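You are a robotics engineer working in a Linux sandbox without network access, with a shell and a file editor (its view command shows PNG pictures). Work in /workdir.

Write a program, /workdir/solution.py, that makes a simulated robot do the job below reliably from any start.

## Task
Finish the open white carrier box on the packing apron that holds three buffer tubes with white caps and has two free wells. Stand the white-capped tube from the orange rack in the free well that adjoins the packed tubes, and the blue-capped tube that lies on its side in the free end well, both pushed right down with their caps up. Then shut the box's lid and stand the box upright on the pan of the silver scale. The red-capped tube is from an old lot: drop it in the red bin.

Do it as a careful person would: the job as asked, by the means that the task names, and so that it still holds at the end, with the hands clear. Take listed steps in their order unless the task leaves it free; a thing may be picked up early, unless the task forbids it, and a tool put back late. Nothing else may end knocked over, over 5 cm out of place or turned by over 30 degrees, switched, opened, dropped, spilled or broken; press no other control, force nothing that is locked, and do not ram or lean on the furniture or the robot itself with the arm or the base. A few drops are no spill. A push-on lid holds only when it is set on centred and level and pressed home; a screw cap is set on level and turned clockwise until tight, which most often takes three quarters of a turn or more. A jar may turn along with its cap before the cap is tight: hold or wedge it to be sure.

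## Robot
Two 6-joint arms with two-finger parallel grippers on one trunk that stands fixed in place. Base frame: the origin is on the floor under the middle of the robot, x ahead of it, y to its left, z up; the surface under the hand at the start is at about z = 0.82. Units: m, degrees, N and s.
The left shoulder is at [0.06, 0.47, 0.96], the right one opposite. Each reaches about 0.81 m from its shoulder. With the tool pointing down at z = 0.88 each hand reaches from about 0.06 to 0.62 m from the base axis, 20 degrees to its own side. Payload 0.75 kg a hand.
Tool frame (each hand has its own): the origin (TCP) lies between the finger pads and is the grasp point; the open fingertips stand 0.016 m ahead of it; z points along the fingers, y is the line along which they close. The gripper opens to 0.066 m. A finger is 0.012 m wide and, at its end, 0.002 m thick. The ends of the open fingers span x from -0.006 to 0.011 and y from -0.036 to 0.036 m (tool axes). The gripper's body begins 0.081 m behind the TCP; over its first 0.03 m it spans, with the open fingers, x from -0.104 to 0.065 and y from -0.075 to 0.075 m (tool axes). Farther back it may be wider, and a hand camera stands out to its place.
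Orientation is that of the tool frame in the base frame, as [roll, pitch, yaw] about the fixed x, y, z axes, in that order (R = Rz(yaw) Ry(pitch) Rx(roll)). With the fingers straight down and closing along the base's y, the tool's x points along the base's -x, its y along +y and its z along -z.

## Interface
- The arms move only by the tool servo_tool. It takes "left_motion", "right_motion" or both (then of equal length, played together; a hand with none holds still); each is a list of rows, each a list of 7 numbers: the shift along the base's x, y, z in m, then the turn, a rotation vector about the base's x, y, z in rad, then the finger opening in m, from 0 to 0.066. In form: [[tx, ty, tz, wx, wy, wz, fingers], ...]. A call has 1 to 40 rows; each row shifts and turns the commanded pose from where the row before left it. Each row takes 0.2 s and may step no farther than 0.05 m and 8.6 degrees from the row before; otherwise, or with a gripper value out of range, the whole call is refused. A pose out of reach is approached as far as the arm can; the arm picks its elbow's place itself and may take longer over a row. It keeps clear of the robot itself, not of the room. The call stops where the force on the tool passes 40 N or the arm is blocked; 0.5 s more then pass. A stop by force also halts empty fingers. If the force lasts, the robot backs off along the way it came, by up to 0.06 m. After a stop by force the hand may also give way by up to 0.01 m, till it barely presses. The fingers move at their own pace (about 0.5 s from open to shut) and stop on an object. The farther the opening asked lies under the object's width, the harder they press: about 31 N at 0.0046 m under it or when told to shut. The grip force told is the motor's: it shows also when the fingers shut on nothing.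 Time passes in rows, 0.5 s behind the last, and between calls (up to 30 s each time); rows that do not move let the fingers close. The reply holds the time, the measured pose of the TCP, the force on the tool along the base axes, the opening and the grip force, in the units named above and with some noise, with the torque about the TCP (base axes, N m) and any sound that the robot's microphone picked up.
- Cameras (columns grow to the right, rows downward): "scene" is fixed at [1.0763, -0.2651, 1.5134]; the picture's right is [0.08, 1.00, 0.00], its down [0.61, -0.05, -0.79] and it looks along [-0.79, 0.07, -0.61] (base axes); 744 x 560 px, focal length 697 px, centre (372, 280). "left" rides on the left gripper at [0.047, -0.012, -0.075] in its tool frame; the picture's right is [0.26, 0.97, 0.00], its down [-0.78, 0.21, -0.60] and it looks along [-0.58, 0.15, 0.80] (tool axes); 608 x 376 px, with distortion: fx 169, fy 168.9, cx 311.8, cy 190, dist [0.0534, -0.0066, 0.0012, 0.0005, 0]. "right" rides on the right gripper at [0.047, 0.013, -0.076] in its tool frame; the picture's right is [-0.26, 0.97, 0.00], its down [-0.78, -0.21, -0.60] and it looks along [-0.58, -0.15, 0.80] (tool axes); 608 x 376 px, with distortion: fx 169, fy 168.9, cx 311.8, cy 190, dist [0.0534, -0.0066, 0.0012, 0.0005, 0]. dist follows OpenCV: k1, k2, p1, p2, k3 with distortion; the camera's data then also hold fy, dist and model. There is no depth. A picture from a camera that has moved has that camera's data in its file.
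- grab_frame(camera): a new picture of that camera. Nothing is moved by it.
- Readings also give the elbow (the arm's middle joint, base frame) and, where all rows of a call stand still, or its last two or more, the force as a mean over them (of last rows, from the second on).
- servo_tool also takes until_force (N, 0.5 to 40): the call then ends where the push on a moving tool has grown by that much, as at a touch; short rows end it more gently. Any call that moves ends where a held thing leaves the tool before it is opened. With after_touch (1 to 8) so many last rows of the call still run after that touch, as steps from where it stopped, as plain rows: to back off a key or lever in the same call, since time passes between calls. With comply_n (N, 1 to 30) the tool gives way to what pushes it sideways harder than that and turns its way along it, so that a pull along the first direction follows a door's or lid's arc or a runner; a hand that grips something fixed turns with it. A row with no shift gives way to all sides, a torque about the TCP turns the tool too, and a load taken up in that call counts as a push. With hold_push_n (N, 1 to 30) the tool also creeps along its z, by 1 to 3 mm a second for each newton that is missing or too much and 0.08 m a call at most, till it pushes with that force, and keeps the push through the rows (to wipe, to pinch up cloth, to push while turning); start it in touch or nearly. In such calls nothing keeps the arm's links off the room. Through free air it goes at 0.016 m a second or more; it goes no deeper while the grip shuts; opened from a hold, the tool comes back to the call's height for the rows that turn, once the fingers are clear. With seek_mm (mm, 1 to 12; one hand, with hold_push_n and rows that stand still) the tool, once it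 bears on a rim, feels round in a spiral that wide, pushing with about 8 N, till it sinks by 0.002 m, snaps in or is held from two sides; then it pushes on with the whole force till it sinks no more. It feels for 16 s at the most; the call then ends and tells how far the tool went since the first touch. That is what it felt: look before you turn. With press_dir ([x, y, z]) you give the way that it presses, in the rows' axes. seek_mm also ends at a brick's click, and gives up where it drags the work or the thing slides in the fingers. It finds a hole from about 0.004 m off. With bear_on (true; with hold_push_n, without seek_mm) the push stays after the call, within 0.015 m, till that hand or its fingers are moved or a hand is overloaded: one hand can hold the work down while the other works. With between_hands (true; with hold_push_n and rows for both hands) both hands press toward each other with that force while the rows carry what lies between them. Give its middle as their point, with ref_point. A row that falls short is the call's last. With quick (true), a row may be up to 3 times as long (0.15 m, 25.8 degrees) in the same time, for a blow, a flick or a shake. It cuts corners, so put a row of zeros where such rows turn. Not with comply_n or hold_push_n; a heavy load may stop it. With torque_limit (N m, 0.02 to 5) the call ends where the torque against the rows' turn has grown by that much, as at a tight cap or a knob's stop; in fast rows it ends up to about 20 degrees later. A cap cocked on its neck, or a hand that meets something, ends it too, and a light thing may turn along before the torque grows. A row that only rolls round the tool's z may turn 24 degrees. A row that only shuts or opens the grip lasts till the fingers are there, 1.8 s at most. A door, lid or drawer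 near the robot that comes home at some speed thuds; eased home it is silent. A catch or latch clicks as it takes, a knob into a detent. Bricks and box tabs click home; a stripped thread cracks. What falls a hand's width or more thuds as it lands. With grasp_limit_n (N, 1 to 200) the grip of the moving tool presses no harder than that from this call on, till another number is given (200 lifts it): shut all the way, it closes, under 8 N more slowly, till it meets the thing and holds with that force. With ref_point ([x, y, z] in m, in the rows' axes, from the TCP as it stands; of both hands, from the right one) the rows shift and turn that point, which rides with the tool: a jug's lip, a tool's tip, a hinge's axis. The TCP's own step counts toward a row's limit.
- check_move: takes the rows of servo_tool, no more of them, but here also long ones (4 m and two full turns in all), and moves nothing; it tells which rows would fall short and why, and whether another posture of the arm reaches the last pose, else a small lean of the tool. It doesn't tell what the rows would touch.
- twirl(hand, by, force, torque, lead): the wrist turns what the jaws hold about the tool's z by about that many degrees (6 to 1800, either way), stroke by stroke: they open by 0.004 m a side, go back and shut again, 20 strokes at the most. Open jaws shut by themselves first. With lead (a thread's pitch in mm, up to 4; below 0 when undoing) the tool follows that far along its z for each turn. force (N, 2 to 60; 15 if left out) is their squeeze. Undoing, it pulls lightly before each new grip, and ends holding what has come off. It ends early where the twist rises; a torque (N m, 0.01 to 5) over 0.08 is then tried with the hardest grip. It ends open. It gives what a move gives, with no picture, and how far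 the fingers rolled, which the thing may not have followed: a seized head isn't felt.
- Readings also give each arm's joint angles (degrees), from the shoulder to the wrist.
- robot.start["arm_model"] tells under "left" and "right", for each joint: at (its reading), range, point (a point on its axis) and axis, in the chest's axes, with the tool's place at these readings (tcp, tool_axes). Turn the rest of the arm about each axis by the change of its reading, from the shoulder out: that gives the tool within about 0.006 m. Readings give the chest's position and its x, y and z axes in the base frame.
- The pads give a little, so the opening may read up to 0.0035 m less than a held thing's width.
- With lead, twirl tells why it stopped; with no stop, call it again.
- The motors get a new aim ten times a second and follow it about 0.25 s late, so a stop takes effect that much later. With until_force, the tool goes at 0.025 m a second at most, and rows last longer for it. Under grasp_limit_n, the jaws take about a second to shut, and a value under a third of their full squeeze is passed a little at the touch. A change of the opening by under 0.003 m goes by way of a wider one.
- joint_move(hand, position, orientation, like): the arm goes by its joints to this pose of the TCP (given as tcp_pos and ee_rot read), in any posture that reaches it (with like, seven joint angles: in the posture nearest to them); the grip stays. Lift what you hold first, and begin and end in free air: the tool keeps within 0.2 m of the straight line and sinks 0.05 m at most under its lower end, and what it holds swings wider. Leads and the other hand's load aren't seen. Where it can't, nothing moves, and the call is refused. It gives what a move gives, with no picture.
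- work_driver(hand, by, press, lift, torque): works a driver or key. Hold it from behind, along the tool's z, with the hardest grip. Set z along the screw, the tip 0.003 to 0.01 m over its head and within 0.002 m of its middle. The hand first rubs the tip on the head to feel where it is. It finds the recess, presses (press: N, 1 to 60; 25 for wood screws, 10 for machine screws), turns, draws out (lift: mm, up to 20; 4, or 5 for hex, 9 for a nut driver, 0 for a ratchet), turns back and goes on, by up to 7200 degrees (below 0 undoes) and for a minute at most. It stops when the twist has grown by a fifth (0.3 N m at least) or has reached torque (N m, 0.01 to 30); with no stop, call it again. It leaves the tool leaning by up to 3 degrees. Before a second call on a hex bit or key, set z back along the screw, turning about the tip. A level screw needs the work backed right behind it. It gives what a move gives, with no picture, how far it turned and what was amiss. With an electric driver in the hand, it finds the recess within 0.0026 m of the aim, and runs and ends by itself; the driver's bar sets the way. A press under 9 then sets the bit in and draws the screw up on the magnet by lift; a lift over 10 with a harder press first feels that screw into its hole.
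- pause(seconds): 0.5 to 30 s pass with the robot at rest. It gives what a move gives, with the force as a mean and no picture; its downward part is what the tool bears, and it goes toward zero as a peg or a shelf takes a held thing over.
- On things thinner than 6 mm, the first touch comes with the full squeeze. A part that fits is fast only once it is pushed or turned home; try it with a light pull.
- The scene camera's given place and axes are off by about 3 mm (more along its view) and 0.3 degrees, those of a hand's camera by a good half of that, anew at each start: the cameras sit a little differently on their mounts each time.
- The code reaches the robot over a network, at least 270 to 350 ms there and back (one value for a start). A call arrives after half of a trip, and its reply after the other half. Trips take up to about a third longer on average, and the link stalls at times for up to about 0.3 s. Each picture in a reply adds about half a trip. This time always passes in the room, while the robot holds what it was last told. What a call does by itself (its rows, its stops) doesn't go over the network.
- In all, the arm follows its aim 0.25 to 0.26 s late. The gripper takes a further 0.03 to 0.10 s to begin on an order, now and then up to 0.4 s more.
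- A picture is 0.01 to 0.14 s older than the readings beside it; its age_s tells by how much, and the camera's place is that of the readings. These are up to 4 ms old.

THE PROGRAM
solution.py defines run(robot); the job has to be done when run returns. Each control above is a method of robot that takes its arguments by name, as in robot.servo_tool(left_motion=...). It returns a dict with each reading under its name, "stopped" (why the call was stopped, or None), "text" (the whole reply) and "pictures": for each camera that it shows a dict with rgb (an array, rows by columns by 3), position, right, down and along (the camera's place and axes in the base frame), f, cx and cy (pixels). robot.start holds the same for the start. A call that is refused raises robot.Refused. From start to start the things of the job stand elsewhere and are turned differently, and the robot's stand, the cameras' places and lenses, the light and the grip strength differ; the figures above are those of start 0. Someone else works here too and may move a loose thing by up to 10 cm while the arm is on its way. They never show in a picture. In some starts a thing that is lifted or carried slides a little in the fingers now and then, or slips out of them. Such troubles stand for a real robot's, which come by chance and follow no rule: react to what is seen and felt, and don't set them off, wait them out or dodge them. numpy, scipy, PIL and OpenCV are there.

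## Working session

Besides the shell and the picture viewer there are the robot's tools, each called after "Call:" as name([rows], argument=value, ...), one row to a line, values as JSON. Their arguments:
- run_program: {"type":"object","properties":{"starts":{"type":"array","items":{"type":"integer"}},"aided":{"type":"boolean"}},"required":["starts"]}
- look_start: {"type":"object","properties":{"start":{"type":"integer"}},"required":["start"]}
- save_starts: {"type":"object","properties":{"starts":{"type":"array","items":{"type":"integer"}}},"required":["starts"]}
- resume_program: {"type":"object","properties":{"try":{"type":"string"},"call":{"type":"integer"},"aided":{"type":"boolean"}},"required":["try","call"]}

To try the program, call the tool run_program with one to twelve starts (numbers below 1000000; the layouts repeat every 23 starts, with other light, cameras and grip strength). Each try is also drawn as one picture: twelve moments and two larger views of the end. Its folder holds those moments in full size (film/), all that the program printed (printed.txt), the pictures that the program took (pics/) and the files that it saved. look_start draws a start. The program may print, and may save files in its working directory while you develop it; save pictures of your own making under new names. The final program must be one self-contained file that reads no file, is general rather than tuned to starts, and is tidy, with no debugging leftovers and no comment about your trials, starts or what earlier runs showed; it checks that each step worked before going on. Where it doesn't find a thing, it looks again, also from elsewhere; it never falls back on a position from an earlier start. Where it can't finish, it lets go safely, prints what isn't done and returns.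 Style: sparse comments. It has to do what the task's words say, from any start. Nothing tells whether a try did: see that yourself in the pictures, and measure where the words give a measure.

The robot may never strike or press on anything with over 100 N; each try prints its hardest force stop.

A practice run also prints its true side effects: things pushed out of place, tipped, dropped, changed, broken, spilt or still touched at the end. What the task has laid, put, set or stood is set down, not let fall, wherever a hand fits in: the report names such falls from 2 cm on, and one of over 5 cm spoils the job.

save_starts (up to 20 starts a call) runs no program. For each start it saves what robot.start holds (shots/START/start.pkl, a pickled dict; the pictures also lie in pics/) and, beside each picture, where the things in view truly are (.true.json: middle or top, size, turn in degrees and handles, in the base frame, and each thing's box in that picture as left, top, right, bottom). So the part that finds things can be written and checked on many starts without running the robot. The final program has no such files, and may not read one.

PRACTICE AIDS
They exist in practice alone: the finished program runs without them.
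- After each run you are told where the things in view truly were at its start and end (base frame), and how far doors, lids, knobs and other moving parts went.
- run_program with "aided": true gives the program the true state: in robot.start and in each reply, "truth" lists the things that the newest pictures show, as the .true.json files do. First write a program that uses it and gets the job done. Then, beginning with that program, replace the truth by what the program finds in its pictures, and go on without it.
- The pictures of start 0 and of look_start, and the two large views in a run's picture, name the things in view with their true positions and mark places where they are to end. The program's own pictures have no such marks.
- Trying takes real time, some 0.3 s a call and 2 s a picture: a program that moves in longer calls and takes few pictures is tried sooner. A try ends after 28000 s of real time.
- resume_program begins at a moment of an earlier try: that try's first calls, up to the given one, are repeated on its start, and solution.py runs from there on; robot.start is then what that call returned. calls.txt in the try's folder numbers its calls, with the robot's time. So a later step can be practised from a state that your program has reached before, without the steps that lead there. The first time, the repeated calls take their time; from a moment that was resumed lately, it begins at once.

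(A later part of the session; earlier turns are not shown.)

View /workdir/v/c065.png

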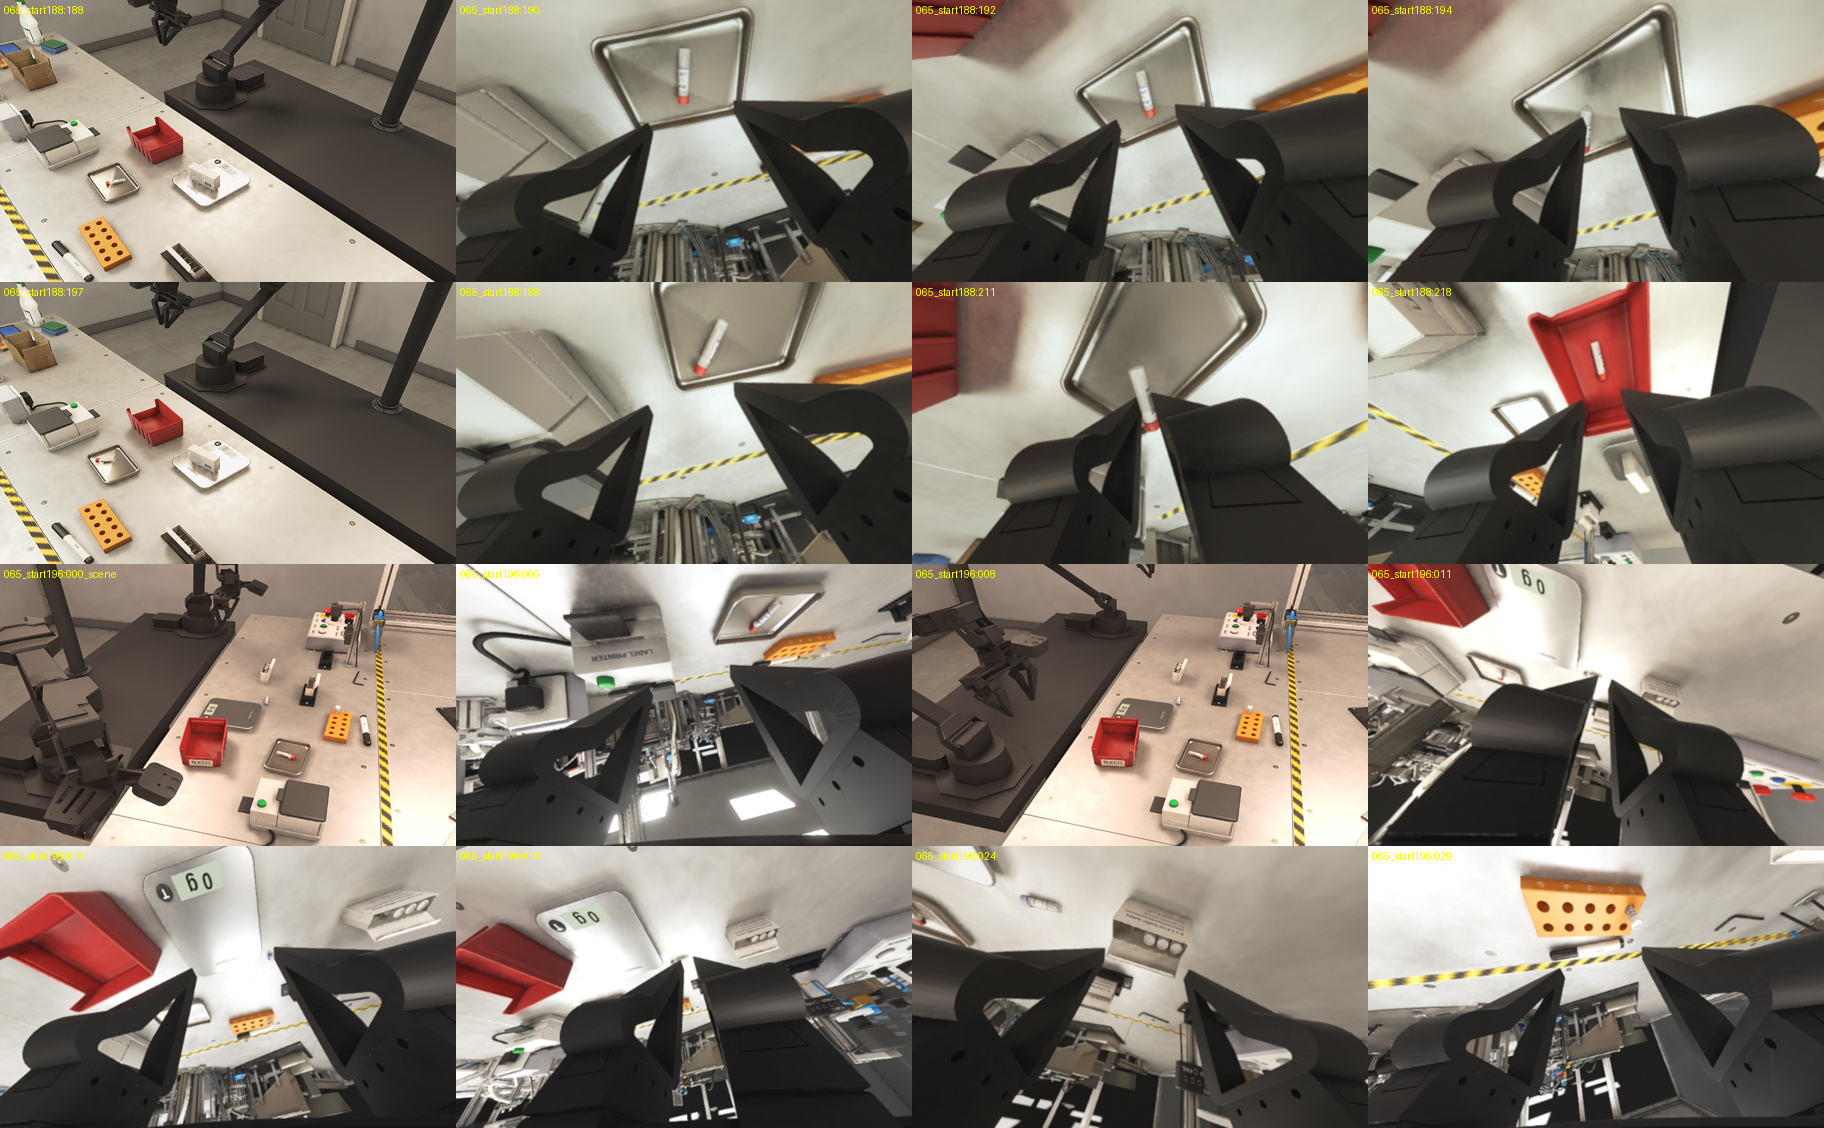

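```bash
cd /workdir; for d in runs/064_* runs/065_*; do cmp -s solution.py $d/solution.py || echo differs $d; done; python - <<'E'
import glob
s=sorted(int(d.split('start')[1]) for d in glob.glob('runs/06[45]_*'))
print(len(s), 'starts,', len({x%23 for x in s}), 'layouts')
E
python -m py_compile solution.py && echo compiles
```

```text
23 starts, 23 layouts
compiles
```

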